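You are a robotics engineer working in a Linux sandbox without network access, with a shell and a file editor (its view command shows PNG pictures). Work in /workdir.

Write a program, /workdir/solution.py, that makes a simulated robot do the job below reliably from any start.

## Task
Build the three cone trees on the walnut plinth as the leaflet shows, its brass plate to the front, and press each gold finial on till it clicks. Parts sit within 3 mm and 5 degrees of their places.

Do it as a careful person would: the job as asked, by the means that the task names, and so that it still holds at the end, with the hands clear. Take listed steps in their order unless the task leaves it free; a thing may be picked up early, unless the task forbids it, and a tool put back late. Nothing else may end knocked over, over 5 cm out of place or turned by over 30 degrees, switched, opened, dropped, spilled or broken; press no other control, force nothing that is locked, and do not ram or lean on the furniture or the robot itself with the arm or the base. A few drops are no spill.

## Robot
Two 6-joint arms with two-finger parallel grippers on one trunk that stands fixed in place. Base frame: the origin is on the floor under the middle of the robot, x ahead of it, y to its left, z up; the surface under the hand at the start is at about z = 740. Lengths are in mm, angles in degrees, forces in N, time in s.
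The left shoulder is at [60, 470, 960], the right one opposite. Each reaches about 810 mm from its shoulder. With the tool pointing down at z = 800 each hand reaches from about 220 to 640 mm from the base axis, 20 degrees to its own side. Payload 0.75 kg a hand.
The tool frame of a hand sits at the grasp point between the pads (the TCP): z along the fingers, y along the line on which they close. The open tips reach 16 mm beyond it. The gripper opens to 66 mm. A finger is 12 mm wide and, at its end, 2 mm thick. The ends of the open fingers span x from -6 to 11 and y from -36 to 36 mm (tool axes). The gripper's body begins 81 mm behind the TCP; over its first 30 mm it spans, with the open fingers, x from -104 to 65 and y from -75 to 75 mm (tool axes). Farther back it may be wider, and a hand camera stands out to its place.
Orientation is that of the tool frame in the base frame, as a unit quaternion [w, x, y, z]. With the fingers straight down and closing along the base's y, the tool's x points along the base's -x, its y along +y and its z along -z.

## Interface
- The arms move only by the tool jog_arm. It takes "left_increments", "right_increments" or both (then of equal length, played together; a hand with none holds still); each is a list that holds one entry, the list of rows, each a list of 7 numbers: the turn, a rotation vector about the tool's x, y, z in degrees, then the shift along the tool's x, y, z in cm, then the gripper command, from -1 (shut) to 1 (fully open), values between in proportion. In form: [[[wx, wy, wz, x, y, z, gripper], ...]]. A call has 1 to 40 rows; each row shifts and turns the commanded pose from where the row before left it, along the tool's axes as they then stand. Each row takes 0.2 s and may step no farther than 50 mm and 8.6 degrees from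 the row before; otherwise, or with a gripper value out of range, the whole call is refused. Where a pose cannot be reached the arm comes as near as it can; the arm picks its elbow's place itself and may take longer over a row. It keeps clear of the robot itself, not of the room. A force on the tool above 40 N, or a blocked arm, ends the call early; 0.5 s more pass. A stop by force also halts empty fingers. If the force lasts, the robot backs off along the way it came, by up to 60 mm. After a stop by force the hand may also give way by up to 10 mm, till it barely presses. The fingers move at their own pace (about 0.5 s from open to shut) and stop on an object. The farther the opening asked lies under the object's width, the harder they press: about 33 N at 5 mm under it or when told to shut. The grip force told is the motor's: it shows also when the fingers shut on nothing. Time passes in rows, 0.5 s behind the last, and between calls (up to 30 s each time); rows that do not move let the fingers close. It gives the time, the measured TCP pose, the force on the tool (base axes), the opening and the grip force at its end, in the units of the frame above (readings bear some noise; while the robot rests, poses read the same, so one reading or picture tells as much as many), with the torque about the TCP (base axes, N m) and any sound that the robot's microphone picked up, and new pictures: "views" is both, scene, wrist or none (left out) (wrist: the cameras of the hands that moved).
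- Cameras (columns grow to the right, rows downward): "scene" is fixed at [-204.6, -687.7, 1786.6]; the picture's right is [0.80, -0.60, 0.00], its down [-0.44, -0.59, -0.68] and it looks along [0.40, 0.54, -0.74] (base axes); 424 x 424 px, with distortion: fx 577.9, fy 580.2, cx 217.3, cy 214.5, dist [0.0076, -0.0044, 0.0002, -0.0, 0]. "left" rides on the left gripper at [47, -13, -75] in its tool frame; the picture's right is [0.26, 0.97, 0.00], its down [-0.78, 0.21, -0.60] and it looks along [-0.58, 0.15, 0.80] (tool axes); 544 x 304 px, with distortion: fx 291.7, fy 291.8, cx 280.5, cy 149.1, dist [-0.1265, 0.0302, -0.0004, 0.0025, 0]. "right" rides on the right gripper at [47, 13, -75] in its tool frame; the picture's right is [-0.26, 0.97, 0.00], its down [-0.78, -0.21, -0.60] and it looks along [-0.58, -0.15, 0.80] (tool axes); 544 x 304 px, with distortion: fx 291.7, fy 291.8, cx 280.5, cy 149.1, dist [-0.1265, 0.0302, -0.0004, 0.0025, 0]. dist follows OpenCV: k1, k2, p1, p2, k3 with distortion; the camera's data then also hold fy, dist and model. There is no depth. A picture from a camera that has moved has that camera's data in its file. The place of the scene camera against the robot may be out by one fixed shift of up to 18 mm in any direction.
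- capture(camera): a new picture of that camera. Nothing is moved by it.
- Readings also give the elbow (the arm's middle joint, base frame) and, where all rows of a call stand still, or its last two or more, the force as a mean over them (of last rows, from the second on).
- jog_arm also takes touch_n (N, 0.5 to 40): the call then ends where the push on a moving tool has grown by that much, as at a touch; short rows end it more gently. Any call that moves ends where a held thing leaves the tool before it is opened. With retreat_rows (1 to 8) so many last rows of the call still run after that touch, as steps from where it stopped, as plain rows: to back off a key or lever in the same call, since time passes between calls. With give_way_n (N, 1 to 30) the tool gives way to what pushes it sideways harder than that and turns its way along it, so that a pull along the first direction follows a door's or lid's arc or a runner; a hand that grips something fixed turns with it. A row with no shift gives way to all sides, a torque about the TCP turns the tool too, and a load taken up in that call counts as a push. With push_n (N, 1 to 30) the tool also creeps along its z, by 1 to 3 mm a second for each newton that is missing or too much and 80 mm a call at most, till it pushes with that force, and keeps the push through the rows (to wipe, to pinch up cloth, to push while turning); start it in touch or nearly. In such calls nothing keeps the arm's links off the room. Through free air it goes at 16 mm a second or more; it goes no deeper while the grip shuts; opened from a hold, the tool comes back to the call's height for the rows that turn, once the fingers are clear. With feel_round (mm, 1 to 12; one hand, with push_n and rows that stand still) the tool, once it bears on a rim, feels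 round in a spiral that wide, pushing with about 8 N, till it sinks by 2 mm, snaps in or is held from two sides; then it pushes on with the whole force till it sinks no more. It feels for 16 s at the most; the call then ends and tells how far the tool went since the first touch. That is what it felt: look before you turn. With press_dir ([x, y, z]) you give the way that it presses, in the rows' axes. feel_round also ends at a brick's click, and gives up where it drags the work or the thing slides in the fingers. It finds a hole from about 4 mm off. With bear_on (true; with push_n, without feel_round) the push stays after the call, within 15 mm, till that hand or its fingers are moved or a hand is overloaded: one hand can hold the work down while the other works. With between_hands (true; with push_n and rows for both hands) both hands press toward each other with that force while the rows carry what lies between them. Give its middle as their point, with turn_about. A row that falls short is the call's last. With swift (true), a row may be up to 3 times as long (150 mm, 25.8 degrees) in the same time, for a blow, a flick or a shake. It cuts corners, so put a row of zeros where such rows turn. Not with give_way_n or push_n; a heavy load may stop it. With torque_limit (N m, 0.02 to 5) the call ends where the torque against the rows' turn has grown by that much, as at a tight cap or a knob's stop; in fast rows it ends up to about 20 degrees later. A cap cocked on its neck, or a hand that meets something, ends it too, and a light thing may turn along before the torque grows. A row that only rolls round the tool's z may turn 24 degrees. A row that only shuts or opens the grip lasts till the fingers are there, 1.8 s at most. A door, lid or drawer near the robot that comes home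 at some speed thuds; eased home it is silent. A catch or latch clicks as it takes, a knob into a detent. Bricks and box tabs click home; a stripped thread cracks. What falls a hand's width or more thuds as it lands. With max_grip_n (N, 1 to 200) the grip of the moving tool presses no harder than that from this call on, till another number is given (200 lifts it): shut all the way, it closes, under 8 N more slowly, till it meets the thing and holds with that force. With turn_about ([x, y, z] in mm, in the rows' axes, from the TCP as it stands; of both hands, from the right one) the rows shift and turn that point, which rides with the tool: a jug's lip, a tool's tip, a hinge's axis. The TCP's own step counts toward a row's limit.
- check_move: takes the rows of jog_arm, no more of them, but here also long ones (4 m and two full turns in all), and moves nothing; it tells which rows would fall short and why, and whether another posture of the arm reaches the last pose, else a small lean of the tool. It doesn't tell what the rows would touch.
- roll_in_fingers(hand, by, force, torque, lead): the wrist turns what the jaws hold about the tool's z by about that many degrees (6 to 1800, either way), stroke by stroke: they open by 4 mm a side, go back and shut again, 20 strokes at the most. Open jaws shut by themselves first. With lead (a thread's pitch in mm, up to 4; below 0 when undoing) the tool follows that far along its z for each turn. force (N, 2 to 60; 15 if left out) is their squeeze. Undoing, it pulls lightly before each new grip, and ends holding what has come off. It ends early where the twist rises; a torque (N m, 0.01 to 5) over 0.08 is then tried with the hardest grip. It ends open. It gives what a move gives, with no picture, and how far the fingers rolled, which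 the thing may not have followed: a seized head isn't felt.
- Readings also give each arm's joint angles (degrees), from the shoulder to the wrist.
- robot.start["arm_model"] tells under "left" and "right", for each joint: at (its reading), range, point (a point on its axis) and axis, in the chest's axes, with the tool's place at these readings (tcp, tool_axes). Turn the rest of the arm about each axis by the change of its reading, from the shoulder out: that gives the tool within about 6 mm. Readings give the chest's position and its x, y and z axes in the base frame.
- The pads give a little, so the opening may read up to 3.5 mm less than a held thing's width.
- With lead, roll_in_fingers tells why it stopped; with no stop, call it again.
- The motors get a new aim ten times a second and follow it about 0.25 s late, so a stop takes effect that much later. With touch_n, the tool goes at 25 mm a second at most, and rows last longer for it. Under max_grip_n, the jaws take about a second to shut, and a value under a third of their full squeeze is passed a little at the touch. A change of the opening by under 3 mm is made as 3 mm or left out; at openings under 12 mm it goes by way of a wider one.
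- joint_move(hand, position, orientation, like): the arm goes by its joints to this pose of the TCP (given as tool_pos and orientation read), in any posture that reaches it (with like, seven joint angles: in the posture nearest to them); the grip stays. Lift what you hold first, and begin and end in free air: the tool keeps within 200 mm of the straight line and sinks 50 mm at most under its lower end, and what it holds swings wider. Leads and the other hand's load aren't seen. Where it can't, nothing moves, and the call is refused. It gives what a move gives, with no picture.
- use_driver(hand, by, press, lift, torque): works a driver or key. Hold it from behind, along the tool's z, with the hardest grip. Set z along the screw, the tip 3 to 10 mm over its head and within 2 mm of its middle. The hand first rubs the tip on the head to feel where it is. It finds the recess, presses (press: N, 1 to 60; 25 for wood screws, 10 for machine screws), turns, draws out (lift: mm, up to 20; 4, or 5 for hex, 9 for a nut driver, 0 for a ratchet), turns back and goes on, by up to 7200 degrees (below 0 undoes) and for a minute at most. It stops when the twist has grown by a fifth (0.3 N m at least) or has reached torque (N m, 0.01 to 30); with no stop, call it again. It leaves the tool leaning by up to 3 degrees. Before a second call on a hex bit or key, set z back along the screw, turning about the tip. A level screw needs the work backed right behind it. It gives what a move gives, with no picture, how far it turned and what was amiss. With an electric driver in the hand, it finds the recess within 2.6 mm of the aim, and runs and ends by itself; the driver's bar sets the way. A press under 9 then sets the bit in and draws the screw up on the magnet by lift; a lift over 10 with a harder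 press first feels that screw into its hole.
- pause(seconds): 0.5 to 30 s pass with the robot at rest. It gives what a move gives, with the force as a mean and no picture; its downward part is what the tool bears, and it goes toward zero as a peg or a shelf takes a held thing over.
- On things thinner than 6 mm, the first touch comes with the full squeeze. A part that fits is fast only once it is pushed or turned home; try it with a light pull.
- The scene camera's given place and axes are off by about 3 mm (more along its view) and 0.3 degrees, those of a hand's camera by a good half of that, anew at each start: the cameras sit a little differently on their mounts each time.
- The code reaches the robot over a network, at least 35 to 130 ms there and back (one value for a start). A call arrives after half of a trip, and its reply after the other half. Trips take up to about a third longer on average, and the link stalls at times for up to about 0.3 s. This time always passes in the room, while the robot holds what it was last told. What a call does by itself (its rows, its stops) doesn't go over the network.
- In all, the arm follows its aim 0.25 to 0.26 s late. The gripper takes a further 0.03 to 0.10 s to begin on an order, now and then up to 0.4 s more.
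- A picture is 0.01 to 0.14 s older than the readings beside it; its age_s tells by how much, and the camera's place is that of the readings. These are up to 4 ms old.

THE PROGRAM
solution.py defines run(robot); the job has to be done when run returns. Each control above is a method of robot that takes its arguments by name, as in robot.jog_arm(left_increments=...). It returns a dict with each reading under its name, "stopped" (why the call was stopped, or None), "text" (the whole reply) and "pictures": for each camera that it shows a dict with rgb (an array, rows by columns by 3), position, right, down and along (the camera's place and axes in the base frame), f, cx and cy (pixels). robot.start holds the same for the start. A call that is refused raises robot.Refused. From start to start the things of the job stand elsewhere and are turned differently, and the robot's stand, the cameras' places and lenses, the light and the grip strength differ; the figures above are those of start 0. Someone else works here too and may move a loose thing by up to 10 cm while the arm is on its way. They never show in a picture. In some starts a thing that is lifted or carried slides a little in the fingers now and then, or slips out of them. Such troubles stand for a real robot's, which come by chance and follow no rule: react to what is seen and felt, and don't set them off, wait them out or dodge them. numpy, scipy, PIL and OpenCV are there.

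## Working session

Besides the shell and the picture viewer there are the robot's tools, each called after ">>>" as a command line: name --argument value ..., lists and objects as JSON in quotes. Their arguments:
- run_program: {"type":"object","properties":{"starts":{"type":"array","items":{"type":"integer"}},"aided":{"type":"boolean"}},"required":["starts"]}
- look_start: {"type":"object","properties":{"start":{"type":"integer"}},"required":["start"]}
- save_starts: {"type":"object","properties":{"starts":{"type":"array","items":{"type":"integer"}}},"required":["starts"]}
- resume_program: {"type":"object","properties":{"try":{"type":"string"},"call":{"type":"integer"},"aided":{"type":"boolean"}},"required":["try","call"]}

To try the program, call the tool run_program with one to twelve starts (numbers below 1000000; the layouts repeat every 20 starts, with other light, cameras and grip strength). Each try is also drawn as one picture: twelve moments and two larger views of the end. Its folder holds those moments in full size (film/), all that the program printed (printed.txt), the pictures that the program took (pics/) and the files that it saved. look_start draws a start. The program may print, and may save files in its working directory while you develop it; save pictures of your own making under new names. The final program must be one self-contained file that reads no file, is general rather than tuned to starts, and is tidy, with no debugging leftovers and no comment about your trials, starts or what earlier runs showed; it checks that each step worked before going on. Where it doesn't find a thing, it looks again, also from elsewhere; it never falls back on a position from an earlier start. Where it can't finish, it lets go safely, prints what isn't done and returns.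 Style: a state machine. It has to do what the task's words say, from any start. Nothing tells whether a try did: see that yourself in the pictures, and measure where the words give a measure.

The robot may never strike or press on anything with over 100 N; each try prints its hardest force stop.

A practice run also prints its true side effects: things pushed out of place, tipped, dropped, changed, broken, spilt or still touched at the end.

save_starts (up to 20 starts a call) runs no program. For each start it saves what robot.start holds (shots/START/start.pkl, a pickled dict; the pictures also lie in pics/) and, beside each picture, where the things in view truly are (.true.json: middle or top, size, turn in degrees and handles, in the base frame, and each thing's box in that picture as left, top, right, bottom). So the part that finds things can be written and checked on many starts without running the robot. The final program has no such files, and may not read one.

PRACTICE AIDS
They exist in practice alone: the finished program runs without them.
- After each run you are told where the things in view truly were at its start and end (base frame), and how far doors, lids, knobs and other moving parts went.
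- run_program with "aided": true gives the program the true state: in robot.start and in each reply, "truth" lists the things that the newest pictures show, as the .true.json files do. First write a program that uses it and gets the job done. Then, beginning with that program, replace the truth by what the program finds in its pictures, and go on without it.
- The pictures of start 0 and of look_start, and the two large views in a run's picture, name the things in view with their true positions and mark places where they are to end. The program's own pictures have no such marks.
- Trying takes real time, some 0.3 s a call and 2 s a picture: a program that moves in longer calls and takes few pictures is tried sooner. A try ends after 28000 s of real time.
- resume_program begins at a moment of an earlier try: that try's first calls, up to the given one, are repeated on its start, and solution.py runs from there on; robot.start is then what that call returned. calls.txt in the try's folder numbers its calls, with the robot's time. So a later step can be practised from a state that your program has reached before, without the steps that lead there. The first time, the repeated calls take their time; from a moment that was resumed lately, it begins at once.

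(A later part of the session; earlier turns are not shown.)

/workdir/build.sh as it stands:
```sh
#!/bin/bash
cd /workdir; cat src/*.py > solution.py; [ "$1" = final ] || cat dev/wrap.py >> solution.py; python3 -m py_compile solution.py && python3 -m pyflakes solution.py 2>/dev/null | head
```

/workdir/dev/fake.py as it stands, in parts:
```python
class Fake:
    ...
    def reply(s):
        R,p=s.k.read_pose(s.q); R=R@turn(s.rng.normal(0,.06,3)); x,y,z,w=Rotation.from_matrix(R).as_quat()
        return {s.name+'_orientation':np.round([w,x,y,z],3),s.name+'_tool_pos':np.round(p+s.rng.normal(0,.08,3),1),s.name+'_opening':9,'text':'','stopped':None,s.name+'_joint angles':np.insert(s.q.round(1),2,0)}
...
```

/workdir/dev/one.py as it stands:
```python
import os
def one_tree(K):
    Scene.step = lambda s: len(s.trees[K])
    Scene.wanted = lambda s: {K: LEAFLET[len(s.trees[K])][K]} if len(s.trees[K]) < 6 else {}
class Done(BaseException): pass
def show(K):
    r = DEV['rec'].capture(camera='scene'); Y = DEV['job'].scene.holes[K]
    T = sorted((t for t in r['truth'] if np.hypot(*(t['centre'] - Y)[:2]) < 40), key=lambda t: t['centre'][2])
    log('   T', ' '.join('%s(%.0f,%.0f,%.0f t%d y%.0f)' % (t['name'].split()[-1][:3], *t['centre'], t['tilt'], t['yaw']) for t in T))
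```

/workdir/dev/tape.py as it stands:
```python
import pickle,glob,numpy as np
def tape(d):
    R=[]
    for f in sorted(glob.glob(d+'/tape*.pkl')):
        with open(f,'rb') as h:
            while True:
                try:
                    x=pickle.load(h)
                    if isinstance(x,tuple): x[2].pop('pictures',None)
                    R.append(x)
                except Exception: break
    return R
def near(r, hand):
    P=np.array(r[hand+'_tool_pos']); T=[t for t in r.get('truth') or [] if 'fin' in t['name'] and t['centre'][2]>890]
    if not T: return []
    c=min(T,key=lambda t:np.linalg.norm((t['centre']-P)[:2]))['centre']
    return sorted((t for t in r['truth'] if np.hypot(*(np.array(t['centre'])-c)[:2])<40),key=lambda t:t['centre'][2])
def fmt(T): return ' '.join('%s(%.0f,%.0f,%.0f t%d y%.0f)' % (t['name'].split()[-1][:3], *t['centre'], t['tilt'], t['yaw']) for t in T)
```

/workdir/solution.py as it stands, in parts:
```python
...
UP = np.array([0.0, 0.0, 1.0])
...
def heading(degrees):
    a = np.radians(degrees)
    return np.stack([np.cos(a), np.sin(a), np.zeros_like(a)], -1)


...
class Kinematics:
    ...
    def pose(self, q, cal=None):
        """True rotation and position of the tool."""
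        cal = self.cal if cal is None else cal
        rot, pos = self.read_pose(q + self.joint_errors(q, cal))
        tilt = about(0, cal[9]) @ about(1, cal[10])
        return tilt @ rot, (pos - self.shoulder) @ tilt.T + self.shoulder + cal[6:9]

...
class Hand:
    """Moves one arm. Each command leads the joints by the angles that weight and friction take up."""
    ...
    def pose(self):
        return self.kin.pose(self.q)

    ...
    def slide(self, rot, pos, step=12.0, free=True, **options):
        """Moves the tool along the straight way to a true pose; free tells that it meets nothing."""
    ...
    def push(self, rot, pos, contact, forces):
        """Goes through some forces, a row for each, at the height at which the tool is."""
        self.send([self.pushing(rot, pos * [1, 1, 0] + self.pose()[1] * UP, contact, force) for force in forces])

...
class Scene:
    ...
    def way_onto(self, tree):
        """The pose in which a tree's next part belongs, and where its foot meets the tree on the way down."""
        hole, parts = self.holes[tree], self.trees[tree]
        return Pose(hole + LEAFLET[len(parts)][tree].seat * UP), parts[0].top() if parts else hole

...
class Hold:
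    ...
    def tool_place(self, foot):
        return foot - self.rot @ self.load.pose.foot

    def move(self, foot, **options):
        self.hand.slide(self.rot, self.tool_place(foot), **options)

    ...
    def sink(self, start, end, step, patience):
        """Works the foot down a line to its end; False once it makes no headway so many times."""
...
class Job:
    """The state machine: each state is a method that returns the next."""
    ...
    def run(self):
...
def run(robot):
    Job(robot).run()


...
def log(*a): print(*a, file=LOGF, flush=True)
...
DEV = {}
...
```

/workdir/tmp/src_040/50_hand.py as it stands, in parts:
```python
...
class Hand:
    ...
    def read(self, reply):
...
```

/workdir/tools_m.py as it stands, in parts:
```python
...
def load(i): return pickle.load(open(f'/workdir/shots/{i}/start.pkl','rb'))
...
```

```bash
cd /workdir && cat > dev/expW.py <<'EOF'
def stack(hand, K):
    Y = DEV['job'].scene.holes[K]
    return sorted((t for t in hand.reply['truth'] if np.hypot(*(t['centre'] - Y)[:2]) < 50 and t['centre'][2] > 780), key=lambda t: t['centre'][2])
def tell(hand, K, tag):
    log('   ' + tag, ' '.join('%s(%.0f,%.0f,%.0f t%d y%.0f)' % (t['name'].split()[-1][:3], *t['centre'], t['tilt'], t['yaw']) for t in stack(hand, K)))
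def base(hand, K):
    T = [t for t in stack(hand, K) if 'disc' in t['name'] or 'spool' in t['name']]
    return np.mean([t['centre'] for t in T], 0) * [1, 1, 0] if T else np.zeros(3)
def real_run(robot):
    seed = int(abs(robot.start['left_tool_pos'][0] * 10 + robot.start['right_tool_pos'][1] * 10)); K = seed % 3; rng = np.random.default_rng(seed + 1)
    one_tree(K); log('TREE', K)
    _mate = Job.mate
    def mate(j):
        nxt = _mate(j); hold = j.hold; hand = hold.hand
        if hold.kind.role != 'finial': return nxt
        seat = j.scene.way_onto(K)[0].foot
        hold.sink(hold.pose().foot * [1, 1, 0] + (seat[2] + 5) * UP, seat + 2 * UP, 2.5, 2); show(K)
        place, contact = hold.tool_place(seat), hold.load.pose.at(hold.kind.grip)
        for n in range(7):
            off = 6 * heading(rng.uniform(0, 360)) * (n < 6); log('HELD', n, off)
            try: hand.push(hold.rot, place + off, contact, [1, 2, 2, 2, 2])
            except Trouble as t:
                print('held', n, str(t)[-130:-95], hand.heard); show(K); raise Done
            tell(hand, K, 'H')
            if hand.heard: print('held', n, hand.heard)
        return nxt
    Job.mate = mate
    _choose = Job.choose
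    def choose(j):
        j.scene.clicked.clear(); DEV['was'] = j.move and j.move.hand.clicked and j.move.part.kind.role == 'finial'; return _choose(j)
    Job.choose = choose
    def bear(hand, rot, pos, contact):
        hand.clicked = bool(DEV['was'])
        log('BEAR', rot[:, 1], pos + rot @ contact); show(K); hand.slide(rot, pos + 4 * UP); b0 = base(hand, K)
        n = post = 0
        while post < 14 and n < 64:
            force = 17 if hand.clicked else 2 + n // 4
            off = 7 * heading(rng.uniform(0, 360)); log('PULSE', n, force, hand.clicked, off @ rot)
            at = pos + base(hand, K) - b0
            try:
                hand.push(rot, at, contact, [1, 1.5])
                hand.push(rot, at + off, contact, force * np.array([0.5, 1, 1, 1])); tell(hand, K, 'P'); heard = hand.heard
                hand.push(rot, at, contact, [force / 2, 1, 1]); heard += hand.heard
                hand.slide(rot, at + 5 * UP, free=False); tell(hand, K, 'R'); heard += hand.heard
            except Trouble as t:
                print(n, force, hand.clicked, str(t)[-130:-85], hand.heard); tell(hand, K, 'X')
                if 'thud' in hand.heard or 'at 4' not in str(t): raise Done
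                hand.slide(rot, at + 4 * UP); heard = ''
            if heard: print(n, force, heard)
            n += 1; post += hand.clicked
        raise Done
    Hand.bear_down = bear
    try: Job(robot).run()
    except Done: pass
EOF
./build.sh && cat dev/one.py dev/expW.py >> solution.py && python3 -m py_compile solution.py
```

```text
(no output)
```

>>> run_program --starts '[100,101,103,104,105,106,108,111,114,208,210,214]' --aided true

```text
start 100: the program ran to its end; ended at 477 s after 366 calls; force stops 0; side effects: none; picture: runs/046_start100/film.png
truly, at the start (base frame, mm): medium rod middle [490.0, -80.0, 832.0], turned -90.0 degrees; medium disc middle [240.0, 235.0, 756.0], turned -90.0 degrees; striped tree cone middle [347.0, -242.0, 796.0], turned -167.0 degrees; daisy collar middle [484.0, 386.0, 756.0], turned -136.0 degrees; long rod middle [490.0, 60.0, 842.0], turned -90.0 degrees; wooden spool middle [538.0, 3.0, 763.0], turned 129.0 degrees; large disc middle [481.0, 213.0, 756.0], turned -5.0 degrees; paisley tree cone middle [474.0, -256.0, 806.0], turned -156.0 degrees; daisy collar middle [271.0, 354.0, 756.0], turned -15.0 degrees; short rod middle [490.0, -10.0, 822.0], turned -90.0 degrees; wooden spool middle [246.0, -101.0, 763.0], turned 162.0 degrees; small disc middle [392.0, 371.0, 756.0], turned 144.0 degrees; brocade tree cone middle [240.0, -265.0, 786.0], turned 50.0 degrees; daisy collar middle [288.0, 438.0, 756.0], turned -47.0 degrees; gold finial middle [436.0, -368.0, 757.0], turned 123.0 degrees; gold finial middle [355.0, -380.0, 761.0], turned -90.0 degrees
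truly, at the end (base frame, mm): medium rod middle [490.0, -80.0, 832.0], turned -90.0 degrees; wooden spool middle [259.0, 13.0, 763.0], turned -101.0 degrees; medium disc middle [240.0, 235.0, 756.0], turned -90.0 degrees; striped tree cone middle [347.0, -242.0, 796.0], turned -167.0 degrees; daisy collar middle [354.0, -112.0, 843.0], turned 112.0 degrees; long rod middle [490.0, 60.0, 842.0], turned -90.0 degrees; wooden spool middle [538.0, 3.0, 763.0], turned 129.0 degrees; paisley tree cone middle [474.0, -256.0, 806.0], turned -156.0 degrees; daisy collar middle [271.0, 354.0, 756.0], turned -15.0 degrees; short rod middle [355.0, -113.0, 828.0], turned -145.0 degrees; wooden spool middle [355.0, -114.0, 791.0], turned -114.0 degrees; small disc middle [354.0, -114.0, 818.0], turned 37.0 degrees; brocade tree cone middle [354.0, -112.0, 851.0], turned 131.0 degrees; daisy collar middle [288.0, 438.0, 756.0], turned -47.0 degrees; gold finial middle [436.0, -368.0, 757.0], turned 123.0 degrees; gold finial middle [354.0, -111.0, 908.0], turned -3.0 degrees
held 1 heard: snap
built [5, 0, 0] calls 366 cpu 23 MB 293

start 101: the program ran to its end; ended at 673 s after 508 calls; force stops 0; side effects: none; picture: runs/046_start101/film.png
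truly, at the start (base frame, mm): medium rod middle [540.0, -180.0, 832.0], turned -90.0 degrees; wooden spool middle [300.0, 63.0, 763.0], turned 36.0 degrees; medium disc middle [290.0, 135.0, 756.0], turned -90.0 degrees; striped tree cone middle [396.0, -339.0, 796.0], turned 51.0 degrees; daisy collar middle [522.0, 321.0, 756.0], turned -114.0 degrees; long rod middle [540.0, -40.0, 842.0], turned -90.0 degrees; wooden spool middle [497.0, -162.0, 763.0], turned 142.0 degrees; large disc middle [547.0, 199.0, 756.0], turned 17.0 degrees; paisley tree cone middle [525.0, -365.0, 806.0], turned -20.0 degrees; daisy collar middle [351.0, 335.0, 756.0], turned 63.0 degrees; short rod middle [540.0, -110.0, 822.0], turned -90.0 degrees; small disc middle [410.0, 175.0, 756.0], turned 44.0 degrees; brocade tree cone middle [290.0, -365.0, 786.0], turned 50.0 degrees; daisy collar middle [540.0, 107.0, 756.0], turned -8.0 degrees; gold finial middle [483.0, -479.0, 757.0], turned 51.0 degrees; gold finial middle [406.0, -464.0, 757.0], turned -63.0 degrees
truly, at the end (base frame, mm): wooden spool middle [404.0, -5.0, 791.0], turned 37.0 degrees; medium disc middle [404.0, -5.0, 818.0], turned -114.0 degrees; striped tree cone middle [403.0, -5.0, 861.0], turned 93.0 degrees; daisy collar middle [522.0, 321.0, 756.0], turned -114.0 degrees; long rod middle [540.0, -40.0, 842.0], turned -90.0 degrees; wooden spool middle [497.0, -162.0, 763.0], turned 142.0 degrees; large disc middle [547.0, 199.0, 756.0], turned 17.0 degrees; paisley tree cone middle [525.0, -365.0, 806.0], turned -20.0 degrees; daisy collar middle [351.0, 335.0, 756.0], turned 63.0 degrees; short rod middle [540.0, -110.0, 822.0], turned -90.0 degrees; wooden spool middle [314.0, -187.0, 763.0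], turned 26.0 degrees; small disc middle [410.0, 175.0, 756.0], turned 44.0 degrees; brocade tree cone middle [290.0, -365.0, 786.0], turned 50.0 degrees; daisy collar middle [403.0, -5.0, 863.0], turned -23.0 degrees; gold finial middle [404.0, -5.0, 928.0], turned 73.0 degrees; gold finial middle [406.0, -464.0, 757.0], turned -63.0 degrees
trouble: the fingers missed the finial
20 7 heard: snap
built [0, 0, 5] calls 508 cpu 34 MB 250

start 103: the program ran to its end; ended at 605 s after 476 calls; force stops 0; side effects: none; picture: runs/046_start103/film.png
truly, at the start (base frame, mm): medium rod middle [590.0, -80.0, 832.0], turned -90.0 degrees; wooden spool middle [598.0, 172.0, 763.0], turned 2.0 degrees; medium disc middle [340.0, 235.0, 756.0], turned -90.0 degrees; striped tree cone middle [455.0, -265.0, 796.0], turned -90.0 degrees; daisy collar middle [555.0, 360.0, 756.0], turned -90.0 degrees; long rod middle [590.0, 60.0, 842.0], turned -90.0 degrees; wooden spool middle [373.0, 168.0, 763.0], turned 89.0 degrees; large disc middle [606.0, 250.0, 756.0], turned 75.0 degrees; paisley tree cone middle [578.0, -285.0, 806.0], turned 120.0 degrees; daisy collar middle [466.0, 390.0, 756.0], turned -45.0 degrees; short rod middle [590.0, -10.0, 822.0], turned -90.0 degrees; wooden spool middle [504.0, 193.0, 763.0], turned 157.0 degrees; small disc middle [473.0, 267.0, 756.0], turned -73.0 degrees; brocade tree cone middle [364.0, -281.0, 786.0], turned -2.0 degrees; daisy collar middle [369.0, 333.0, 756.0], turned -2.0 degrees; gold finial middle [545.0, -380.0, 761.0], turned -90.0 degrees
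truly, at the end (base frame, mm): wooden spool middle [453.0, 94.0, 791.0], turned 0.0 degrees; medium disc middle [452.0, 94.0, 818.0], turned -158.0 degrees; striped tree cone middle [451.0, 94.0, 861.0], turned 30.0 degrees; daisy collar middle [451.0, 94.0, 863.0], turned -161.0 degrees; long rod middle [590.0, 60.0, 842.0], turned -90.0 degrees; wooden spool middle [373.0, 168.0, 763.0], turned 89.0 degrees; large disc middle [606.0, 250.0, 756.0], turned 75.0 degrees; paisley tree cone middle [578.0, -285.0, 806.0], turned 120.0 degrees; daisy collar middle [466.0, 390.0, 756.0], turned -45.0 degrees; short rod middle [590.0, -10.0, 822.0], turned -90.0 degrees; small disc middle [473.0, 267.0, 756.0], turned -73.0 degrees; brocade tree cone middle [364.0, -281.0, 786.0], turned -2.0 degrees; daisy collar middle [369.0, 333.0, 756.0], turned -2.0 degrees; gold finial middle [545.0, -380.0, 761.0], turned -90.0 degrees; gold finial middle [449.0, 94.0, 928.0], turned 115.0 degrees; gold finial middle [365.0, -380.0, 761.0], turned -90.0 degrees
11 4 heard: thud
29 9 heard: snap
built [0, 0, 5] calls 476 cpu 22 MB 258

start 104: the program ran to its end; ended at 496 s after 368 calls; force stops 0; side effects: none; picture: runs/046_start104/film.png
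truly, at the start (base frame, mm): medium rod middle [540.0, -30.0, 832.0], turned -90.0 degrees; wooden spool middle [298.0, 120.0, 763.0], turned -2.0 degrees; medium disc middle [290.0, 285.0, 756.0], turned -90.0 degrees; striped tree cone middle [405.0, -215.0, 796.0], turned -90.0 degrees; daisy collar middle [513.0, 451.0, 756.0], turned 31.0 degrees; long rod middle [540.0, 110.0, 842.0], turned -90.0 degrees; wooden spool middle [280.0, 70.0, 763.0], turned -90.0 degrees; large disc middle [567.0, 291.0, 756.0], turned 47.0 degrees; paisley tree cone middle [543.0, -242.0, 806.0], turned 84.0 degrees; daisy collar middle [422.0, 427.0, 756.0], turned 89.0 degrees; short rod middle [540.0, 40.0, 822.0], turned -90.0 degrees; wooden spool middle [301.0, -122.0, 763.0], turned -45.0 degrees; small disc middle [406.0, 326.0, 756.0], turned -5.0 degrees; brocade tree cone middle [290.0, -215.0, 786.0], turned 50.0 degrees; daisy collar middle [305.0, 410.0, 756.0], turned -90.0 degrees; gold finial middle [495.0, -330.0, 761.0], turned -90.0 degrees
truly, at the end (base frame, mm): medium rod middle [540.0, -30.0, 832.0], turned -90.0 degrees; medium disc middle [290.0, 285.0, 756.0], turned -90.0 degrees; striped tree cone middle [405.0, -215.0, 796.0], turned -90.0 degrees; daisy collar middle [408.0, 42.0, 883.0], turned 32.0 degrees; wooden spool middle [280.0, 70.0, 763.0], turned -90.0 degrees; large disc middle [406.0, 40.0, 818.0], turned 56.0 degrees; paisley tree cone middle [408.0, 42.0, 871.0], turned 96.0 degrees; daisy collar middle [422.0, 427.0, 756.0], turned 89.0 degrees; short rod middle [540.0, 40.0, 822.0], turned -90.0 degrees; wooden spool middle [301.0, -122.0, 763.0], turned -45.0 degrees; small disc middle [406.0, 326.0, 756.0], turned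 -5.0 degrees; brocade tree cone middle [290.0, -215.0, 786.0], turned 50.0 degrees; daisy collar middle [305.0, 410.0, 756.0], turned -90.0 degrees; gold finial middle [407.0, 43.0, 948.0], turned -89.0 degrees; gold finial middle [392.0, -332.0, 757.0], turned -27.0 degrees; gold finial middle [315.0, -330.0, 761.0], turned -90.0 degrees
held 0 heard: snap
built [0, 5, 0] calls 368 cpu 22 MB 259

start 105: the program ran to its end; ended at 1272 s after 959 calls; force stops 0; side effects: none; picture: runs/046_start105/film.png
truly, at the start (base frame, mm): medium rod middle [490.0, -30.0, 832.0], turned -90.0 degrees; wooden spool middle [462.0, -107.0, 763.0], turned -128.0 degrees; medium disc middle [240.0, 285.0, 756.0], turned -90.0 degrees; striped tree cone middle [355.0, -215.0, 796.0], turned -90.0 degrees; daisy collar middle [523.0, 427.0, 756.0], turned -9.0 degrees; long rod middle [490.0, 110.0, 842.0], turned -90.0 degrees; wooden spool middle [468.0, 190.0, 763.0], turned -71.0 degrees; large disc middle [480.0, 309.0, 756.0], turned 28.0 degrees; paisley tree cone middle [485.0, -243.0, 806.0], turned -136.0 degrees; daisy collar middle [372.0, 473.0, 756.0], turned -124.0 degrees; short rod middle [490.0, 40.0, 822.0], turned -90.0 degrees; wooden spool middle [248.0, -41.0, 763.0], turned 17.0 degrees; small disc middle [371.0, 324.0, 756.0], turned -120.0 degrees; brocade tree cone middle [268.0, -223.0, 786.0], turned -124.0 degrees; daisy collar middle [265.0, 412.0, 756.0], turned -102.0 degrees; gold finial middle [337.0, -336.0, 757.0], turned 6.0 degrees
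truly, at the end (base frame, mm): medium rod middle [490.0, -30.0, 832.0], turned -90.0 degrees; medium disc middle [240.0, 285.0, 756.0], turned -90.0 degrees; striped tree cone middle [355.0, -215.0, 796.0], turned -90.0 degrees; daisy collar middle [323.0, 25.0, 883.0], turned 145.0 degrees; wooden spool middle [468.0, 190.0, 763.0], turned -71.0 degrees; large disc middle [321.0, 25.0, 818.0], turned -146.0 degrees; paisley tree cone middle [323.0, 26.0, 871.0], turned -144.0 degrees; daisy collar middle [372.0, 473.0, 756.0], turned -124.0 degrees; short rod middle [490.0, 40.0, 822.0], turned -90.0 degrees; wooden spool middle [248.0, -41.0, 763.0], turned 17.0 degrees; small disc middle [371.0, 324.0, 756.0], turned -120.0 degrees; brocade tree cone middle [268.0, -223.0, 786.0], turned -124.0 degrees; daisy collar middle [265.0, 412.0, 756.0], turned -102.0 degrees; gold finial middle [324.0, 24.0, 948.0], turned -90.0 degrees; gold finial middle [337.0, -337.0, 757.0], turned 6.0 degrees; gold finial middle [265.0, -330.0, 761.0], turned -90.0 degrees
trouble: the spool did not go all the way down
trouble: the tree was not seen
trouble: the spool is not on its tree
trouble: the large disc has slid in the fingers
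trouble: the large disc did not go all the way down
trouble: no room to put the large disc in its place
trouble: the paisley cone is no longer where it was
37 11 heard: snap
built [0, 5, 0] calls 959 cpu 87 MB 300

start 106: the program ran to its end; ended at 656 s after 529 calls; force stops 0; side effects: none; picture: runs/046_start106/film.png
truly, at the start (base frame, mm): medium rod middle [540.0, -80.0, 832.0], turned -90.0 degrees; wooden spool middle [280.0, 90.0, 763.0], turned -90.0 degrees; medium disc middle [290.0, 235.0, 756.0], turned -90.0 degrees; striped tree cone middle [405.0, -265.0, 796.0], turned -90.0 degrees; daisy collar middle [473.0, 381.0, 756.0], turned 92.0 degrees; long rod middle [540.0, 60.0, 842.0], turned -90.0 degrees; wooden spool middle [523.0, -137.0, 763.0], turned -9.0 degrees; large disc middle [555.0, 226.0, 756.0], turned -167.0 degrees; paisley tree cone middle [525.0, -265.0, 806.0], turned -20.0 degrees; daisy collar middle [393.0, 419.0, 756.0], turned 45.0 degrees; short rod middle [540.0, -10.0, 822.0], turned -90.0 degrees; wooden spool middle [505.0, -56.0, 763.0], turned 89.0 degrees; small disc middle [443.0, 215.0, 756.0], turned -99.0 degrees; brocade tree cone middle [290.0, -265.0, 786.0], turned 50.0 degrees; daisy collar middle [305.0, 360.0, 756.0], turned -90.0 degrees; gold finial middle [495.0, -380.0, 761.0], turned -90.0 degrees
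truly, at the end (base frame, mm): medium rod middle [540.0, -80.0, 832.0], turned -90.0 degrees; medium disc middle [290.0, 235.0, 756.0], turned -90.0 degrees; striped tree cone middle [405.0, -265.0, 796.0], turned -90.0 degrees; daisy collar middle [404.0, -11.0, 883.0], turned 12.0 degrees; long rod middle [405.0, -11.0, 848.0], turned -104.0 degrees; wooden spool middle [523.0, -137.0, 763.0], turned -9.0 degrees; large disc middle [405.0, -11.0, 818.0], turned 156.0 degrees; paisley tree cone middle [404.0, -11.0, 871.0], turned -14.0 degrees; daisy collar middle [393.0, 419.0, 756.0], turned 45.0 degrees; short rod middle [540.0, -10.0, 822.0], turned -90.0 degrees; wooden spool middle [505.0, -56.0, 763.0], turned 89.0 degrees; small disc middle [443.0, 215.0, 756.0], turned -99.0 degrees; brocade tree cone middle [290.0, -265.0, 786.0], turned 50.0 degrees; daisy collar middle [305.0, 360.0, 756.0], turned -90.0 degrees; gold finial middle [405.0, -11.0, 948.0], turned -103.0 degrees; gold finial middle [397.0, -392.0, 757.0], turned 159.0 degrees
36 11 heard: snap
built [0, 5, 0] calls 529 cpu 23 MB 248

start 108: the program ran to its end; ended at 664 s after 515 calls; force stops 0; side effects: none; picture: runs/046_start108/film.png
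truly, at the start (base frame, mm): medium rod middle [490.0, -80.0, 832.0], turned -90.0 degrees; wooden spool middle [448.0, 13.0, 763.0], turned 95.0 degrees; medium disc middle [240.0, 235.0, 756.0], turned -90.0 degrees; striped tree cone middle [359.0, -245.0, 796.0], turned 129.0 degrees; daisy collar middle [459.0, 401.0, 756.0], turned -84.0 degrees; long rod middle [490.0, 60.0, 842.0], turned -90.0 degrees; wooden spool middle [508.0, -146.0, 763.0], turned 153.0 degrees; large disc middle [519.0, 250.0, 756.0], turned -40.0 degrees; paisley tree cone middle [475.0, -265.0, 806.0], turned -20.0 degrees; daisy collar middle [311.0, 324.0, 756.0], turned -155.0 degrees; short rod middle [490.0, -10.0, 822.0], turned -90.0 degrees; wooden spool middle [230.0, -50.0, 763.0], turned -90.0 degrees; small disc middle [356.0, 209.0, 756.0], turned -107.0 degrees; brocade tree cone middle [259.0, -252.0, 786.0], turned -175.0 degrees; daisy collar middle [359.0, 446.0, 755.0], turned -39.0 degrees; gold finial middle [445.0, -380.0, 761.0], turned -90.0 degrees
truly, at the end (base frame, mm): medium rod middle [490.0, -80.0, 832.0], turned -90.0 degrees; wooden spool middle [354.0, -116.0, 791.0], turned 37.0 degrees; medium disc middle [240.0, 235.0, 756.0], turned -90.0 degrees; striped tree cone middle [359.0, -245.0, 796.0], turned 129.0 degrees; daisy collar middle [353.0, -118.0, 843.0], turned -51.0 degrees; long rod middle [490.0, 60.0, 842.0], turned -90.0 degrees; wooden spool middle [508.0, -146.0, 763.0], turned 153.0 degrees; large disc middle [519.0, 250.0, 756.0], turned -40.0 degrees; paisley tree cone middle [475.0, -265.0, 806.0], turned -20.0 degrees; daisy collar middle [311.0, 324.0, 756.0], turned -155.0 degrees; short rod middle [354.0, -117.0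, 828.0], turned -169.0 degrees; wooden spool middle [230.0, -50.0, 763.0], turned -90.0 degrees; small disc middle [354.0, -117.0, 818.0], turned -42.0 degrees; brocade tree cone middle [353.0, -118.0, 851.0], turned 141.0 degrees; daisy collar middle [359.0, 446.0, 755.0], turned -39.0 degrees; gold finial middle [352.0, -119.0, 908.0], turned -79.0 degrees
41 12 heard: snap
built [5, 0, 0] calls 515 cpu 25 MB 293

start 111: the program ran to its end; ended at 627 s after 486 calls; force stops 0; side effects: none; picture: runs/046_start111/film.png
truly, at the start (base frame, mm): medium rod middle [490.0, 20.0, 832.0], turned -90.0 degrees; wooden spool middle [451.0, 185.0, 763.0], turned -167.0 degrees; medium disc middle [240.0, 335.0, 756.0], turned -90.0 degrees; striped tree cone middle [355.0, -165.0, 796.0], turned -90.0 degrees; daisy collar middle [455.0, 435.0, 756.0], turned -165.0 degrees; long rod middle [490.0, 160.0, 842.0], turned -90.0 degrees; wooden spool middle [443.0, -14.0, 763.0], turned -94.0 degrees; large disc middle [470.0, 335.0, 756.0], turned -90.0 degrees; paisley tree cone middle [457.0, -152.0, 806.0], turned -63.0 degrees; daisy collar middle [471.0, 545.0, 755.0], turned -111.0 degrees; short rod middle [490.0, 90.0, 822.0], turned -90.0 degrees; wooden spool middle [264.0, 27.0, 763.0], turned 0.0 degrees; small disc middle [352.0, 379.0, 756.0], turned -145.0 degrees; brocade tree cone middle [240.0, -165.0, 786.0], turned 50.0 degrees; daisy collar middle [254.0, 494.0, 756.0], turned 99.0 degrees; gold finial middle [444.0, -266.0, 757.0], turned -157.0 degrees
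truly, at the end (base frame, mm): wooden spool middle [451.0, 185.0, 763.0], turned -167.0 degrees; medium disc middle [355.0, 193.0, 818.0], turned -42.0 degrees; striped tree cone middle [353.0, 191.0, 861.0], turned -41.0 degrees; daisy collar middle [455.0, 435.0, 756.0], turned -165.0 degrees; long rod middle [490.0, 160.0, 842.0], turned -90.0 degrees; wooden spool middle [355.0, 193.0, 791.0], turned -37.0 degrees; large disc middle [470.0, 335.0, 756.0], turned -90.0 degrees; paisley tree cone middle [457.0, -152.0, 806.0], turned -63.0 degrees; daisy collar middle [353.0, 191.0, 863.0], turned 157.0 degrees; short rod middle [490.0, 90.0, 822.0], turned -90.0 degrees; wooden spool middle [264.0, 27.0, 763.0], turned 0.0 degrees; small disc middle [352.0, 379.0, 756.0], turned -145.0 degrees; brocade tree cone middle [240.0, -165.0, 786.0], turned 50.0 degrees; daisy collar middle [254.0, 494.0, 756.0], turned 99.0 degrees; gold finial middle [444.0, -266.0, 757.0], turned -157.0 degrees; gold finial middle [353.0, 191.0, 928.0], turned -173.0 degrees
trouble: the collar has slid in the fingers
22 7 heard: snap
built [0, 0, 5] calls 486 cpu 35 MB 346

start 114: the program ran to its end; ended at 658 s after 503 calls; force stops 0; side effects: none; picture: runs/046_start114/film.png
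truly, at the start (base frame, mm): medium rod middle [490.0, -80.0, 832.0], turned -90.0 degrees; wooden spool middle [230.0, 90.0, 763.0], turned -90.0 degrees; medium disc middle [240.0, 235.0, 756.0], turned -90.0 degrees; striped tree cone middle [355.0, -265.0, 796.0], turned -90.0 degrees; daisy collar middle [499.0, 374.0, 756.0], turned 83.0 degrees; long rod middle [490.0, 60.0, 842.0], turned -90.0 degrees; wooden spool middle [440.0, -43.0, 763.0], turned 93.0 degrees; large disc middle [521.0, 257.0, 756.0], turned -129.0 degrees; paisley tree cone middle [463.0, -256.0, 806.0], turned 1.0 degrees; daisy collar middle [362.0, 423.0, 756.0], turned 155.0 degrees; short rod middle [490.0, -10.0, 822.0], turned -90.0 degrees; wooden spool middle [260.0, 161.0, 763.0], turned -28.0 degrees; small disc middle [359.0, 219.0, 756.0], turned 95.0 degrees; brocade tree cone middle [240.0, -265.0, 786.0], turned 50.0 degrees; daisy collar middle [267.0, 401.0, 756.0], turned 120.0 degrees; gold finial middle [445.0, -380.0, 761.0], turned -90.0 degrees
truly, at the end (base frame, mm): medium rod middle [490.0, -80.0, 832.0], turned -90.0 degrees; wooden spool middle [230.0, 90.0, 763.0], turned -90.0 degrees; medium disc middle [240.0, 235.0, 756.0], turned -90.0 degrees; striped tree cone middle [355.0, -265.0, 796.0], turned -90.0 degrees; daisy collar middle [352.0, -7.0, 883.0], turned 7.0 degrees; long rod middle [354.0, -8.0, 848.0], turned -57.0 degrees; wooden spool middle [440.0, -43.0, 763.0], turned 93.0 degrees; large disc middle [353.0, -9.0, 818.0], turned 156.0 degrees; paisley tree cone middle [352.0, -7.0, 871.0], turned 11.0 degrees; daisy collar middle [362.0, 423.0, 756.0], turned 155.0 degrees; short rod middle [490.0, -10.0, 822.0], turned -90.0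 degrees; wooden spool middle [354.0, -9.0, 791.0], turned -28.0 degrees; small disc middle [359.0, 219.0, 756.0], turned 95.0 degrees; brocade tree cone middle [240.0, -265.0, 786.0], turned 50.0 degrees; daisy collar middle [267.0, 401.0, 756.0], turned 120.0 degrees; gold finial middle [353.0, -5.0, 948.0], turned -80.0 degrees
trouble: the long rod has slid in the fingers
16 6 heard: snap
built [0, 5, 0] calls 503 cpu 25 MB 275

start 208: the program ran to its end; ended at 461 s after 362 calls; force stops 0; side effects: tr bead0 is still touched; picture: runs/046_start208/film.png
truly, at the start (base frame, mm): medium rod middle [490.0, -80.0, 832.0], turned -90.0 degrees; wooden spool middle [448.0, 13.0, 763.0], turned 95.0 degrees; medium disc middle [240.0, 235.0, 756.0], turned -90.0 degrees; striped tree cone middle [359.0, -245.0, 796.0], turned 129.0 degrees; daisy collar middle [459.0, 401.0, 756.0], turned -84.0 degrees; long rod middle [490.0, 60.0, 842.0], turned -90.0 degrees; wooden spool middle [508.0, -146.0, 763.0], turned 153.0 degrees; large disc middle [519.0, 250.0, 756.0], turned -40.0 degrees; paisley tree cone middle [475.0, -265.0, 806.0], turned -20.0 degrees; daisy collar middle [311.0, 324.0, 756.0], turned -155.0 degrees; short rod middle [490.0, -10.0, 822.0], turned -90.0 degrees; wooden spool middle [230.0, -50.0, 763.0], turned -90.0 degrees; small disc middle [356.0, 209.0, 756.0], turned -107.0 degrees; brocade tree cone middle [259.0, -252.0, 786.0], turned -175.0 degrees; daisy collar middle [359.0, 446.0, 755.0], turned -39.0 degrees; gold finial middle [445.0, -380.0, 761.0], turned -90.0 degrees
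truly, at the end (base frame, mm): medium rod middle [490.0, -80.0, 832.0], turned -90.0 degrees; wooden spool middle [448.0, 13.0, 763.0], turned 95.0 degrees; medium disc middle [240.0, 235.0, 756.0], turned -90.0 degrees; striped tree cone middle [359.0, -245.0, 796.0], turned 129.0 degrees; daisy collar middle [353.0, -11.0, 883.0], turned -97.0 degrees; long rod middle [354.0, -12.0, 848.0], turned -103.0 degrees; wooden spool middle [508.0, -146.0, 763.0], turned 153.0 degrees; large disc middle [354.0, -11.0, 818.0], turned -31.0 degrees; paisley tree cone middle [353.0, -11.0, 871.0], turned -11.0 degrees; daisy collar middle [311.0, 324.0, 756.0], turned -155.0 degrees; short rod middle [490.0, -10.0, 822.0], turned -90.0 degrees; wooden spool middle [355.0, -11.0, 791.0], turned -101.0 degrees; small disc middle [356.0, 209.0, 756.0], turned -107.0 degrees; brocade tree cone middle [259.0, -252.0, 786.0], turned -175.0 degrees; daisy collar middle [359.0, 446.0, 755.0], turned -39.0 degrees; gold finial middle [352.0, -13.0, 948.0], turned -91.0 degrees
held 1 heard: snap
built [0, 5, 0] calls 362 cpu 25 MB 275

start 210: the program ran to its end; ended at 717 s after 512 calls; force stops 0; side effects: none; picture: runs/046_start210/film.png
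truly, at the start (base frame, mm): medium rod middle [540.0, -30.0, 832.0], turned -90.0 degrees; wooden spool middle [497.0, 22.0, 763.0], turned 2.0 degrees; medium disc middle [290.0, 285.0, 756.0], turned -90.0 degrees; striped tree cone middle [405.0, -215.0, 796.0], turned -90.0 degrees; daisy collar middle [520.0, 377.0, 756.0], turned 20.0 degrees; long rod middle [540.0, 110.0, 842.0], turned -90.0 degrees; wooden spool middle [301.0, 165.0, 763.0], turned 30.0 degrees; large disc middle [499.0, 282.0, 756.0], turned -167.0 degrees; paisley tree cone middle [525.0, -215.0, 806.0], turned -20.0 degrees; daisy collar middle [431.0, 434.0, 756.0], turned 26.0 degrees; short rod middle [540.0, 40.0, 822.0], turned -90.0 degrees; wooden spool middle [569.0, -113.0, 763.0], turned -141.0 degrees; small disc middle [391.0, 330.0, 756.0], turned -173.0 degrees; brocade tree cone middle [290.0, -215.0, 786.0], turned 50.0 degrees; daisy collar middle [305.0, 410.0, 756.0], turned -90.0 degrees; gold finial middle [495.0, -330.0, 761.0], turned -90.0 degrees
truly, at the end (base frame, mm): medium rod middle [540.0, -30.0, 832.0], turned -90.0 degrees; wooden spool middle [497.0, 22.0, 763.0], turned 2.0 degrees; medium disc middle [290.0, 285.0, 756.0], turned -90.0 degrees; striped tree cone middle [405.0, -215.0, 796.0], turned -90.0 degrees; daisy collar middle [404.0, 41.0, 883.0], turned 16.0 degrees; wooden spool middle [405.0, 40.0, 791.0], turned 35.0 degrees; large disc middle [404.0, 40.0, 818.0], turned -138.0 degrees; paisley tree cone middle [404.0, 41.0, 871.0], turned -18.0 degrees; daisy collar middle [431.0, 434.0, 756.0], turned 26.0 degrees; short rod middle [540.0, 40.0, 822.0], turned -90.0 degrees; wooden spool middle [569.0, -113.0, 763.0], turned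 -141.0 degrees; small disc middle [391.0, 330.0, 756.0], turned -173.0 degrees; brocade tree cone middle [290.0, -215.0, 786.0], turned 50.0 degrees; daisy collar middle [305.0, 410.0, 756.0], turned -90.0 degrees; gold finial middle [403.0, 41.0, 948.0], turned -96.0 degrees; gold finial middle [405.0, -330.0, 761.0], turned -90.0 degrees
trouble: the long rod has slid in the fingers
trouble: the large disc is no longer where it was
held 0 heard: snap
built [0, 5, 0] calls 512 cpu 35 MB 286

start 214: the program ran to its end; ended at 698 s after 545 calls; force stops 0; side effects: none; picture: runs/046_start214/film.png
truly, at the start (base frame, mm): medium rod middle [490.0, -80.0, 832.0], turned -90.0 degrees; wooden spool middle [230.0, 90.0, 763.0], turned -90.0 degrees; medium disc middle [240.0, 235.0, 756.0], turned -90.0 degrees; striped tree cone middle [355.0, -265.0, 796.0], turned -90.0 degrees; daisy collar middle [499.0, 374.0, 756.0], turned 83.0 degrees; long rod middle [490.0, 60.0, 842.0], turned -90.0 degrees; wooden spool middle [440.0, -43.0, 763.0], turned 93.0 degrees; large disc middle [521.0, 257.0, 756.0], turned -129.0 degrees; paisley tree cone middle [463.0, -256.0, 806.0], turned 1.0 degrees; daisy collar middle [362.0, 423.0, 756.0], turned 155.0 degrees; short rod middle [490.0, -10.0, 822.0], turned -90.0 degrees; wooden spool middle [260.0, 161.0, 763.0], turned -28.0 degrees; small disc middle [359.0, 219.0, 756.0], turned 95.0 degrees; brocade tree cone middle [240.0, -265.0, 786.0], turned 50.0 degrees; daisy collar middle [267.0, 401.0, 756.0], turned 120.0 degrees; gold finial middle [445.0, -380.0, 761.0], turned -90.0 degrees
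truly, at the end (base frame, mm): wooden spool middle [229.0, 90.0, 763.0], turned -90.0 degrees; medium disc middle [355.0, 97.0, 818.0], turned 13.0 degrees; striped tree cone middle [353.0, 98.0, 861.0], turned -174.0 degrees; daisy collar middle [353.0, 98.0, 863.0], turned -13.0 degrees; long rod middle [489.0, 59.0, 842.0], turned -90.0 degrees; wooden spool middle [439.0, -44.0, 763.0], turned 93.0 degrees; large disc middle [521.0, 256.0, 756.0], turned -129.0 degrees; paisley tree cone middle [462.0, -257.0, 806.0], turned 1.0 degrees; daisy collar middle [362.0, 423.0, 756.0], turned 155.0 degrees; short rod middle [489.0, -11.0, 822.0], turned -90.0 degrees; wooden spool middle [355.0, 96.0, 791.0], turned -63.0 degrees; small disc middle [359.0, 219.0, 756.0], turned 95.0 degrees; brocade tree cone middle [239.0, -265.0, 786.0], turned 50.0 degrees; daisy collar middle [267.0, 401.0, 756.0], turned 120.0 degrees; gold finial middle [354.0, 98.0, 928.0], turned -126.0 degrees; gold finial middle [354.0, -380.0, 761.0], turned -90.0 degrees
39 11 heard: snap
built [0, 0, 5] calls 545 cpu 25 MB 296
```

```bash
cd /workdir
python3 - <<'EOF'
import re,glob
for d in sorted(glob.glob('/workdir/runs/046_*')):
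    L=open(d+'/log.txt').read()
    out=[]
    for seg in re.split('PULSE|HELD',L)[1:]:
        m=re.search(r'   [PH] (.*)',seg)
        if not m: continue
        f=re.search(r'fin\(\S+ t(\d+)',m.group(1)); r=re.search(r'rod\(\S+ t(\d+)',m.group(1)); c=re.search(r'con\(\S+ t(\d+)',m.group(1))
        out.append(''.join(x.group(1) if x else '-' for x in (f,r,c))+('*' if 'snap' in seg else '')+('T' if 'thud' in seg else ''))
    print(d[-3:],' '.join(out))
EOF
grep -B14 -A12 thud runs/046_start103/log.txt | cut -c1-200
```

```text
100 111 110* 111 110 110 111 110 220 220 110 442 332 331 220 342 442 442 220 220 441 220
101 121 221 222 222 121 111 100 111 211 111 221 111 221 221 121 111 222 322 111 211 222 321 222 222 221 111 222 221* 221 333 332 000 221 220 222 333 332 332 111 332 221
103 011 112 121 011 111 011 010 110 442 432 221 433 331 331 331 442 442 221 333T 442 544 110 442 442 321 221 331 331 332 543 332 331 332 331 331 221 734* 331 220 220 432 332 331 220 442 442 332 332 331 220
104 110* 221 001 011 111 111 110 110 331 332 331 221 332 221 220 321 331 332 221 332 332
105 100 221 222 011 121 122 111 1-0 2-1 2-2 1-1 2-2 3-2 2-1 4-3 1-1 2-2 3-2 2-2 1-1 4-3 1-1 2-2 4-3 3-3 3-2 2-2 5-3 1-0 1-1 1-1 3-3 4-3 2-1 3-3 3-3 2-2 1-1 3-3 2-1 2-1 4-3 4-2 3-2 1-0* 2-1 2-1 2-1 2-1 3-3 2-1 2-1 2-1 2-1 1-1 2-0 2-1 2-1
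106 111 111 011 011 122 111 110 111 110 221 222 111 221 321 211 110 111 111 122 111 010 222 111 111 322 000 011 010 222 222 111 110 222 010 222 100 322 121 121 121 011 710 111 111* 222 444 332 432 432 221 332 332 221 332 110 443 443
108 000 011 022 022 021 032 021 220 221 221 110 231 110 121 132 110 001 231 221 111 121 121 000 131 001 111 231 001 110 142 342 221 242 231 342 331 442 120 220 242 121 142 210 242 341 012 110 331 221* 221 231 220 453 331 553 331 452 553 220 332 453 331
111 -11 -11 -11 -11 -10 -10 -10 -21 -20 -10 -31 -20 -21 -11 -11 -20 -21 -22 -21 -31 -00 -21 -01 -21 -11 -21 -11 -21 -11 -31* -32 -32 -32 -20 -31 -00 -20 -31 -31 -11 -20 -20 -31
114 111 122 132 111 121 111 110 332 332 332 221 433 331 331 331 433 433 111 333 433 433 332 332 443* 221 332 443 332 443 443 331 332 221 442 221 332 220
208 011 111* 110 110 110 110 110 221 332 220 332 220 332 221 220 221 220 220 220 332 210
210 222* 221 221 221 221 221 110 2-1 4-4 3-1 2-0 2-0 4-3 4-2 4-3 2-1 2-1 2-1 4-2 3-1 2-1
214 010 011 021 021 022 011 110 000 111 110 110 221 221 221 220 331 220 110 221 231 110 221 231 111 110 001 220 110 231 331 220 331 220 221 100 331 231 331 221 232 101 221 231 331 221 231 253* 332 331 220 220 331 331 220 331 331 331 220 220 332
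PULSE 9 4 False [ 6.2  3.1 -0.5]
      push 1.5 z 933.2 [-1.  -0.2  1.1] [ 2.1 -1.4  5.6] 66.1
      push 4.0 z 932.4 [-1.1 -1.6  0.4] [ 8.1 -7.6 12.5] 66.1
   P dis(457,96,819 t2 y-157) rod(458,97,837 t4 y-78) con(460,98,861 t2 y33) col(460,98,863 t2 y-177) fin(463,101,928 t4 y107)
      push 2.0 z 933.3 [-1.6  0.5  1.2] [-9.2  9.   2.7] 66.1
   R dis(455,95,818 t0 y-157) rod(456,95,838 t2 y-78) con(457,95,861 t0 y33) col(457,95,863 t0 y-177) fin(459,97,929 t2 y107)
PULSE 10 4 False [-5.2  4.6  0.5]
      push 1.5 z 934.0 [-0.7 -0.   1.9] [0.4 1.1 3.1] 66.1
      push 4.0 z 932.9 [-1.   0.8  0.9] [-8.6  7.5  5.2] 66.1
   P dis(456,94,818 t1 y-157) rod(457,93,837 t2 y-78) con(458,94,861 t1 y33) col(458,94,863 t1 y-176) fin(461,93,928 t2 y107)
      push 2.0 z 932.6 [ 0.  -1.8  0.5] [ 9.1 -8.2 11.7] 66.1
   R dis(455,94,818 t0 y-157) rod(456,95,838 t2 y-78) con(457,95,861 t0 y34) col(457,95,863 t0 y-176) fin(459,96,929 t2 y107)
PULSE 11 4 False [-0.7 -7.   0.1]
      push 1.5 z 935.8 [-0.6  0.7  3.7] [-5.3  4.8  1.2] 66.1
      !! 350 None ['heard: thud']
      push 4.0 z 932.7 [ 0.3 -0.5  0.6] [ 8.7 -8.4 11. ] 66.1
   P dis(456,94,818 t2 y-157) rod(458,94,837 t3 y-78) con(457,94,862 t3 y35) col(457,94,863 t3 y-175) fin(463,95,928 t3 y107)
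      push 2.0 z 933.3 [-2.9 -0.2  1.3] [-4.9  3.5  5.2] 66.1
   R dis(455,94,818 t0 y-157) rod(456,95,838 t2 y-78) con(457,94,861 t0 y34) col(457,94,863 t0 y-176) fin(459,95,929 t2 y106)
PULSE 12 5 False [ 7.  -0.3 -0.6]
      push 1.5 z 935.2 [-0.8  0.5  3.1] [ 1.1 -0.9  2.9] 66.1
      push 5.0 z 932.4 [-0.7 -1.6  0.4] [ 8.5 -7.9 12.9] 66.1
   P dis(457,96,819 t2 y-157) rod(458,97,837 t4 y-78) con(460,97,861 t2 y34) col(460,97,863 t2 y-176) fin(463,101,928 t4 y106)
      push 2.5 z 933.2 [-0.7  1.1  1.1] [-1.9  3.   5.3] 66.1
   R dis(455,95,818 t0 y-157) rod(456,95,838 t2 y-78) con(457,95,861 t0 y34) col(457,95,863 t0 y-176) fin(459,96,929 t2 y106)
PULSE 13 5 False [ 2.3 -6.6 -0.2]
      push 1.5 z 933.2 [-0.9 -0.3  1.1] [ 2.5 -2.6  5.9] 66.1
```

```bash
cd /workdir && grep -n "TROUBLE" runs/046_start105/log.txt | cut -c1-120; sed -n '/== .*spool/,$p' runs/046_start105/log.txt | head -48 | cut -c1-420
```

```text
50:   TROUBLE 142 the spool did not go all the way down
60:   TROUBLE 161 the tree was not seen
124:   TROUBLE 265 the spool is not on its tree
198:   TROUBLE 401 the large disc has slid in the fingers
214:   TROUBLE 442 the large disc did not go all the way down
258:   TROUBLE 503 no room to put the large disc in its place
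303:   TROUBLE 571 the paisley cone is no longer where it was
   == right spool [ 464.1 -104.7  746.3] tilt 0 -> 1 None lean 35 q [ 33.6  39.5  93.7  49.6  31.7 -85.7]
[84 t129 c16] sight
      go left 2 [ -2.2 -26.5 113.6   0.9  92.4  -4. ] miss [-0.3 -0.8  2.6]
      go right 1 [56.1 29.8 77.5  1.5 56.6 -9.8] miss [-1.1  1.6 -3.1]
      go right 2 [ 65.   30.   69.7 -18.6  58.7  38.4] miss [ 1.1 -2.1  1. ]
   fit measured d [2.  0.  0.3] foot [358.5  40.3 884.5] tilt 1.4 sup 0.61 T[248.0, -41.0, 763.0] 0
[89 t143 c16] approach
      go right 2 [ 30.1  29.1 100.2  45.3  36.3 -83.5] miss [-0.  -0.7  0.4]
   fit approach d [-0.4  1.7  0.2] foot [ 463.7 -103.   746.6] tilt 0.1 sup 0.81 T[462.0, -107.0, 763.0] 0
[92 t148 c17] grasp
   grip [3.8 0.  7.2] lean 35.5 open 32.3 y off -0.8
[98 t156 c17] carry
   held 99 [3.4 0.1 8. ] lean 34.7 side 0.1 open 32.3 mid [ 462.  -100.9  806.1] T[460.0, -106.0, 806.0] 0
[99 t156 c17] mate
      go right 2 [ 65.3  27.2  69.9 -21.8  54.5  36.8] miss [-1.2 -0.  -0.7]
   held 101 [3.5 0.  8. ] lean 35.0 side 0.2 open 32.3 mid [358.3  39.1 978. ] T[357.0, 36.0, 978.0] 0
      sink 107 True 792:(-1.0 0.7 -2.7) 952:(-1.1 0.7 1.0) 949:(0.6 -1.4 -0.4) 947:(1.1 -0.8 0.6) 945:(0.6 0.1 2.0) 943:(-0.1 0.2 1.6) 940:(0.2 -0.0 -0.8)
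      sink 115 False 941:(0.1 0.1 -3.3) 938:(0.4 -0.5 -1.2) 936:(-0.2 -1.0 0.4) 934:(1.0 -1.7 -0.9) 931:(0.9 -0.0 2.0) 929:(0.4 0.3 3.7) 926:(0.9 1.7 6.0) 924:(1.5 2.5 8.0)
   held 117 [3.5 0.  8. ] lean 35.0 side 0.2 open 32.3 mid [359.9  40.1 955.2] T[358.0, 36.0, 955.0] 1
      sink 126 True 938:(-0.0 0.5 -0.6) 941:(1.6 1.1 3.2) 938:(2.4 1.4 5.2) 936:(3.1 2.9 6.9) 940:(1.1 1.5 2.3) 938:(0.0 -0.1 3.3) 935:(0.1 -0.9 1.8) 933:(0.3 -0.5 3.8) 930:(-0.3 -1.6 2.6) 928:(0.2 -2.5 -2.1)
      sink 142 False 918:(-0.6 -3.2 -6.0) 910:(0.7 -2.1 -1.9) 902:(-0.7 -2.3 -3.3) 894:(0.3 -0.5 -2.6) 886:(-0.3 -1.3 -1.3) 878:(-0.8 -0.1 -0.9) 870:(1.4 1.3 0.4) 862:(1.1 1.0 1.2) 855:(0.4 0.8 1.3) 849:(0.2 0.8 1.3) 842:(-2.2 -0.7 -4.5) 834:(-1.2 2.4 4.1) 830:(1.8 2.6 8.8) 828:(0.8 4.0 10.5) 826:(0.7 3.1 12.3) 824:(0.6 2.0 14.6)
   TROUBLE 142 the spool did not go all the way down
[142 t195 c17] recover
[156 t210 c17] carry
   held 157 [ 4.2 -0.3  7.2] lean 35.8 side 0.0 open 31.5 mid [357.4  42.4 979.5] T[351.0, 36.0, 995.0] 78
[157 t210 c17] sight
      go right 2 [61.  26.5 82.5 -3.1 49.2  3.6] miss [0.8 0.5 2.1]
   held 159 [4.1 0.7 7.4] lean 35.5 side -0.1 open 31.5 mid [327.3   3.3 900. ] T[325.0, -2.0, 916.0] 91
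      go right 3 [ 66.5  32.4  67.4 -14.6  49.1  23.6] miss [ 0.4 -0.8 -1.6]
   held 161 [4.  0.1 7.9] lean 35.3 side -0.0 open 31.5 mid [336.7  78.5 945.1] T[332.0, 71.0, 961.0] 80
   fit measured d [-0.  -1.5 -0.4] foot [358.6  38.9 884. ] tilt 1.4 sup 0.09 T[332.0, 71.0, 961.0] 80
   TROUBLE 161 the tree was not seen
[161 t216 c18] recover
[162 t217 c18] survey
      go right 2 [ -2.7 -26.9 114.6  -1.1  93.   -3.1] miss [-2.5 -0.6 -2.5]
      go left 1 [  1.4 -27.3 121.   -0.4  95.8 -10.4] miss [ 1.1  1.2 -0.2]
      go left 1 [ 25.5   3.1  87.5   9.8 107.2  24.9] miss [ 0.6 -1.2 -2.1]
      go left 1 [ 32.4  33.7  48.9  10.9  95.  101.9] miss [0.7 2.  0.7]
      go left 1 [61.3  8.1 84.4  7.5 94.8 39.9] miss [-0.3  0.8  1.2]
      go left 1 [56.2  7.9 78.3  0.9 93.5 -5.7] miss [ 2.  -1.4  1.5]
      go left 1 [ 47.7   6.9  81.1  -1.1 101.9 -14.2] miss [-2.6 -0.9 -3.1]
      go left 1 [ 55.   12.   79.4  -4.8  96.7 -37.1] miss [ 0.7  0.8 -0.3]
      go left 1 [ 62.9  28.9  61.8 -33.7 110.1 -65.2] miss [-1.6 -0.5 -0.2]
      go left 1 [ 37.7  32.6  46.2   0.6 101.  -84.4] miss [0.8 1.7 1.5]
      go left 1 [ -4.2  10.4  75.2   1.2  94.1 -95.9] miss [ 1.  -0.3 -0.4]
      go left 1 [  9.3 -26.  125.3 -19.   77.7 -98.8] miss [-2.5 -0.9  1.1]
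      go left 1 [ -2.5 -26.3 113.7   1.2  92.3  -3.9] miss [ 0.  -0.3  1.2]
      go right 1 [  2.4 -27.2 120.3  -2.8  97.8  -8. ] miss [0.9 1.1 1.4]
```

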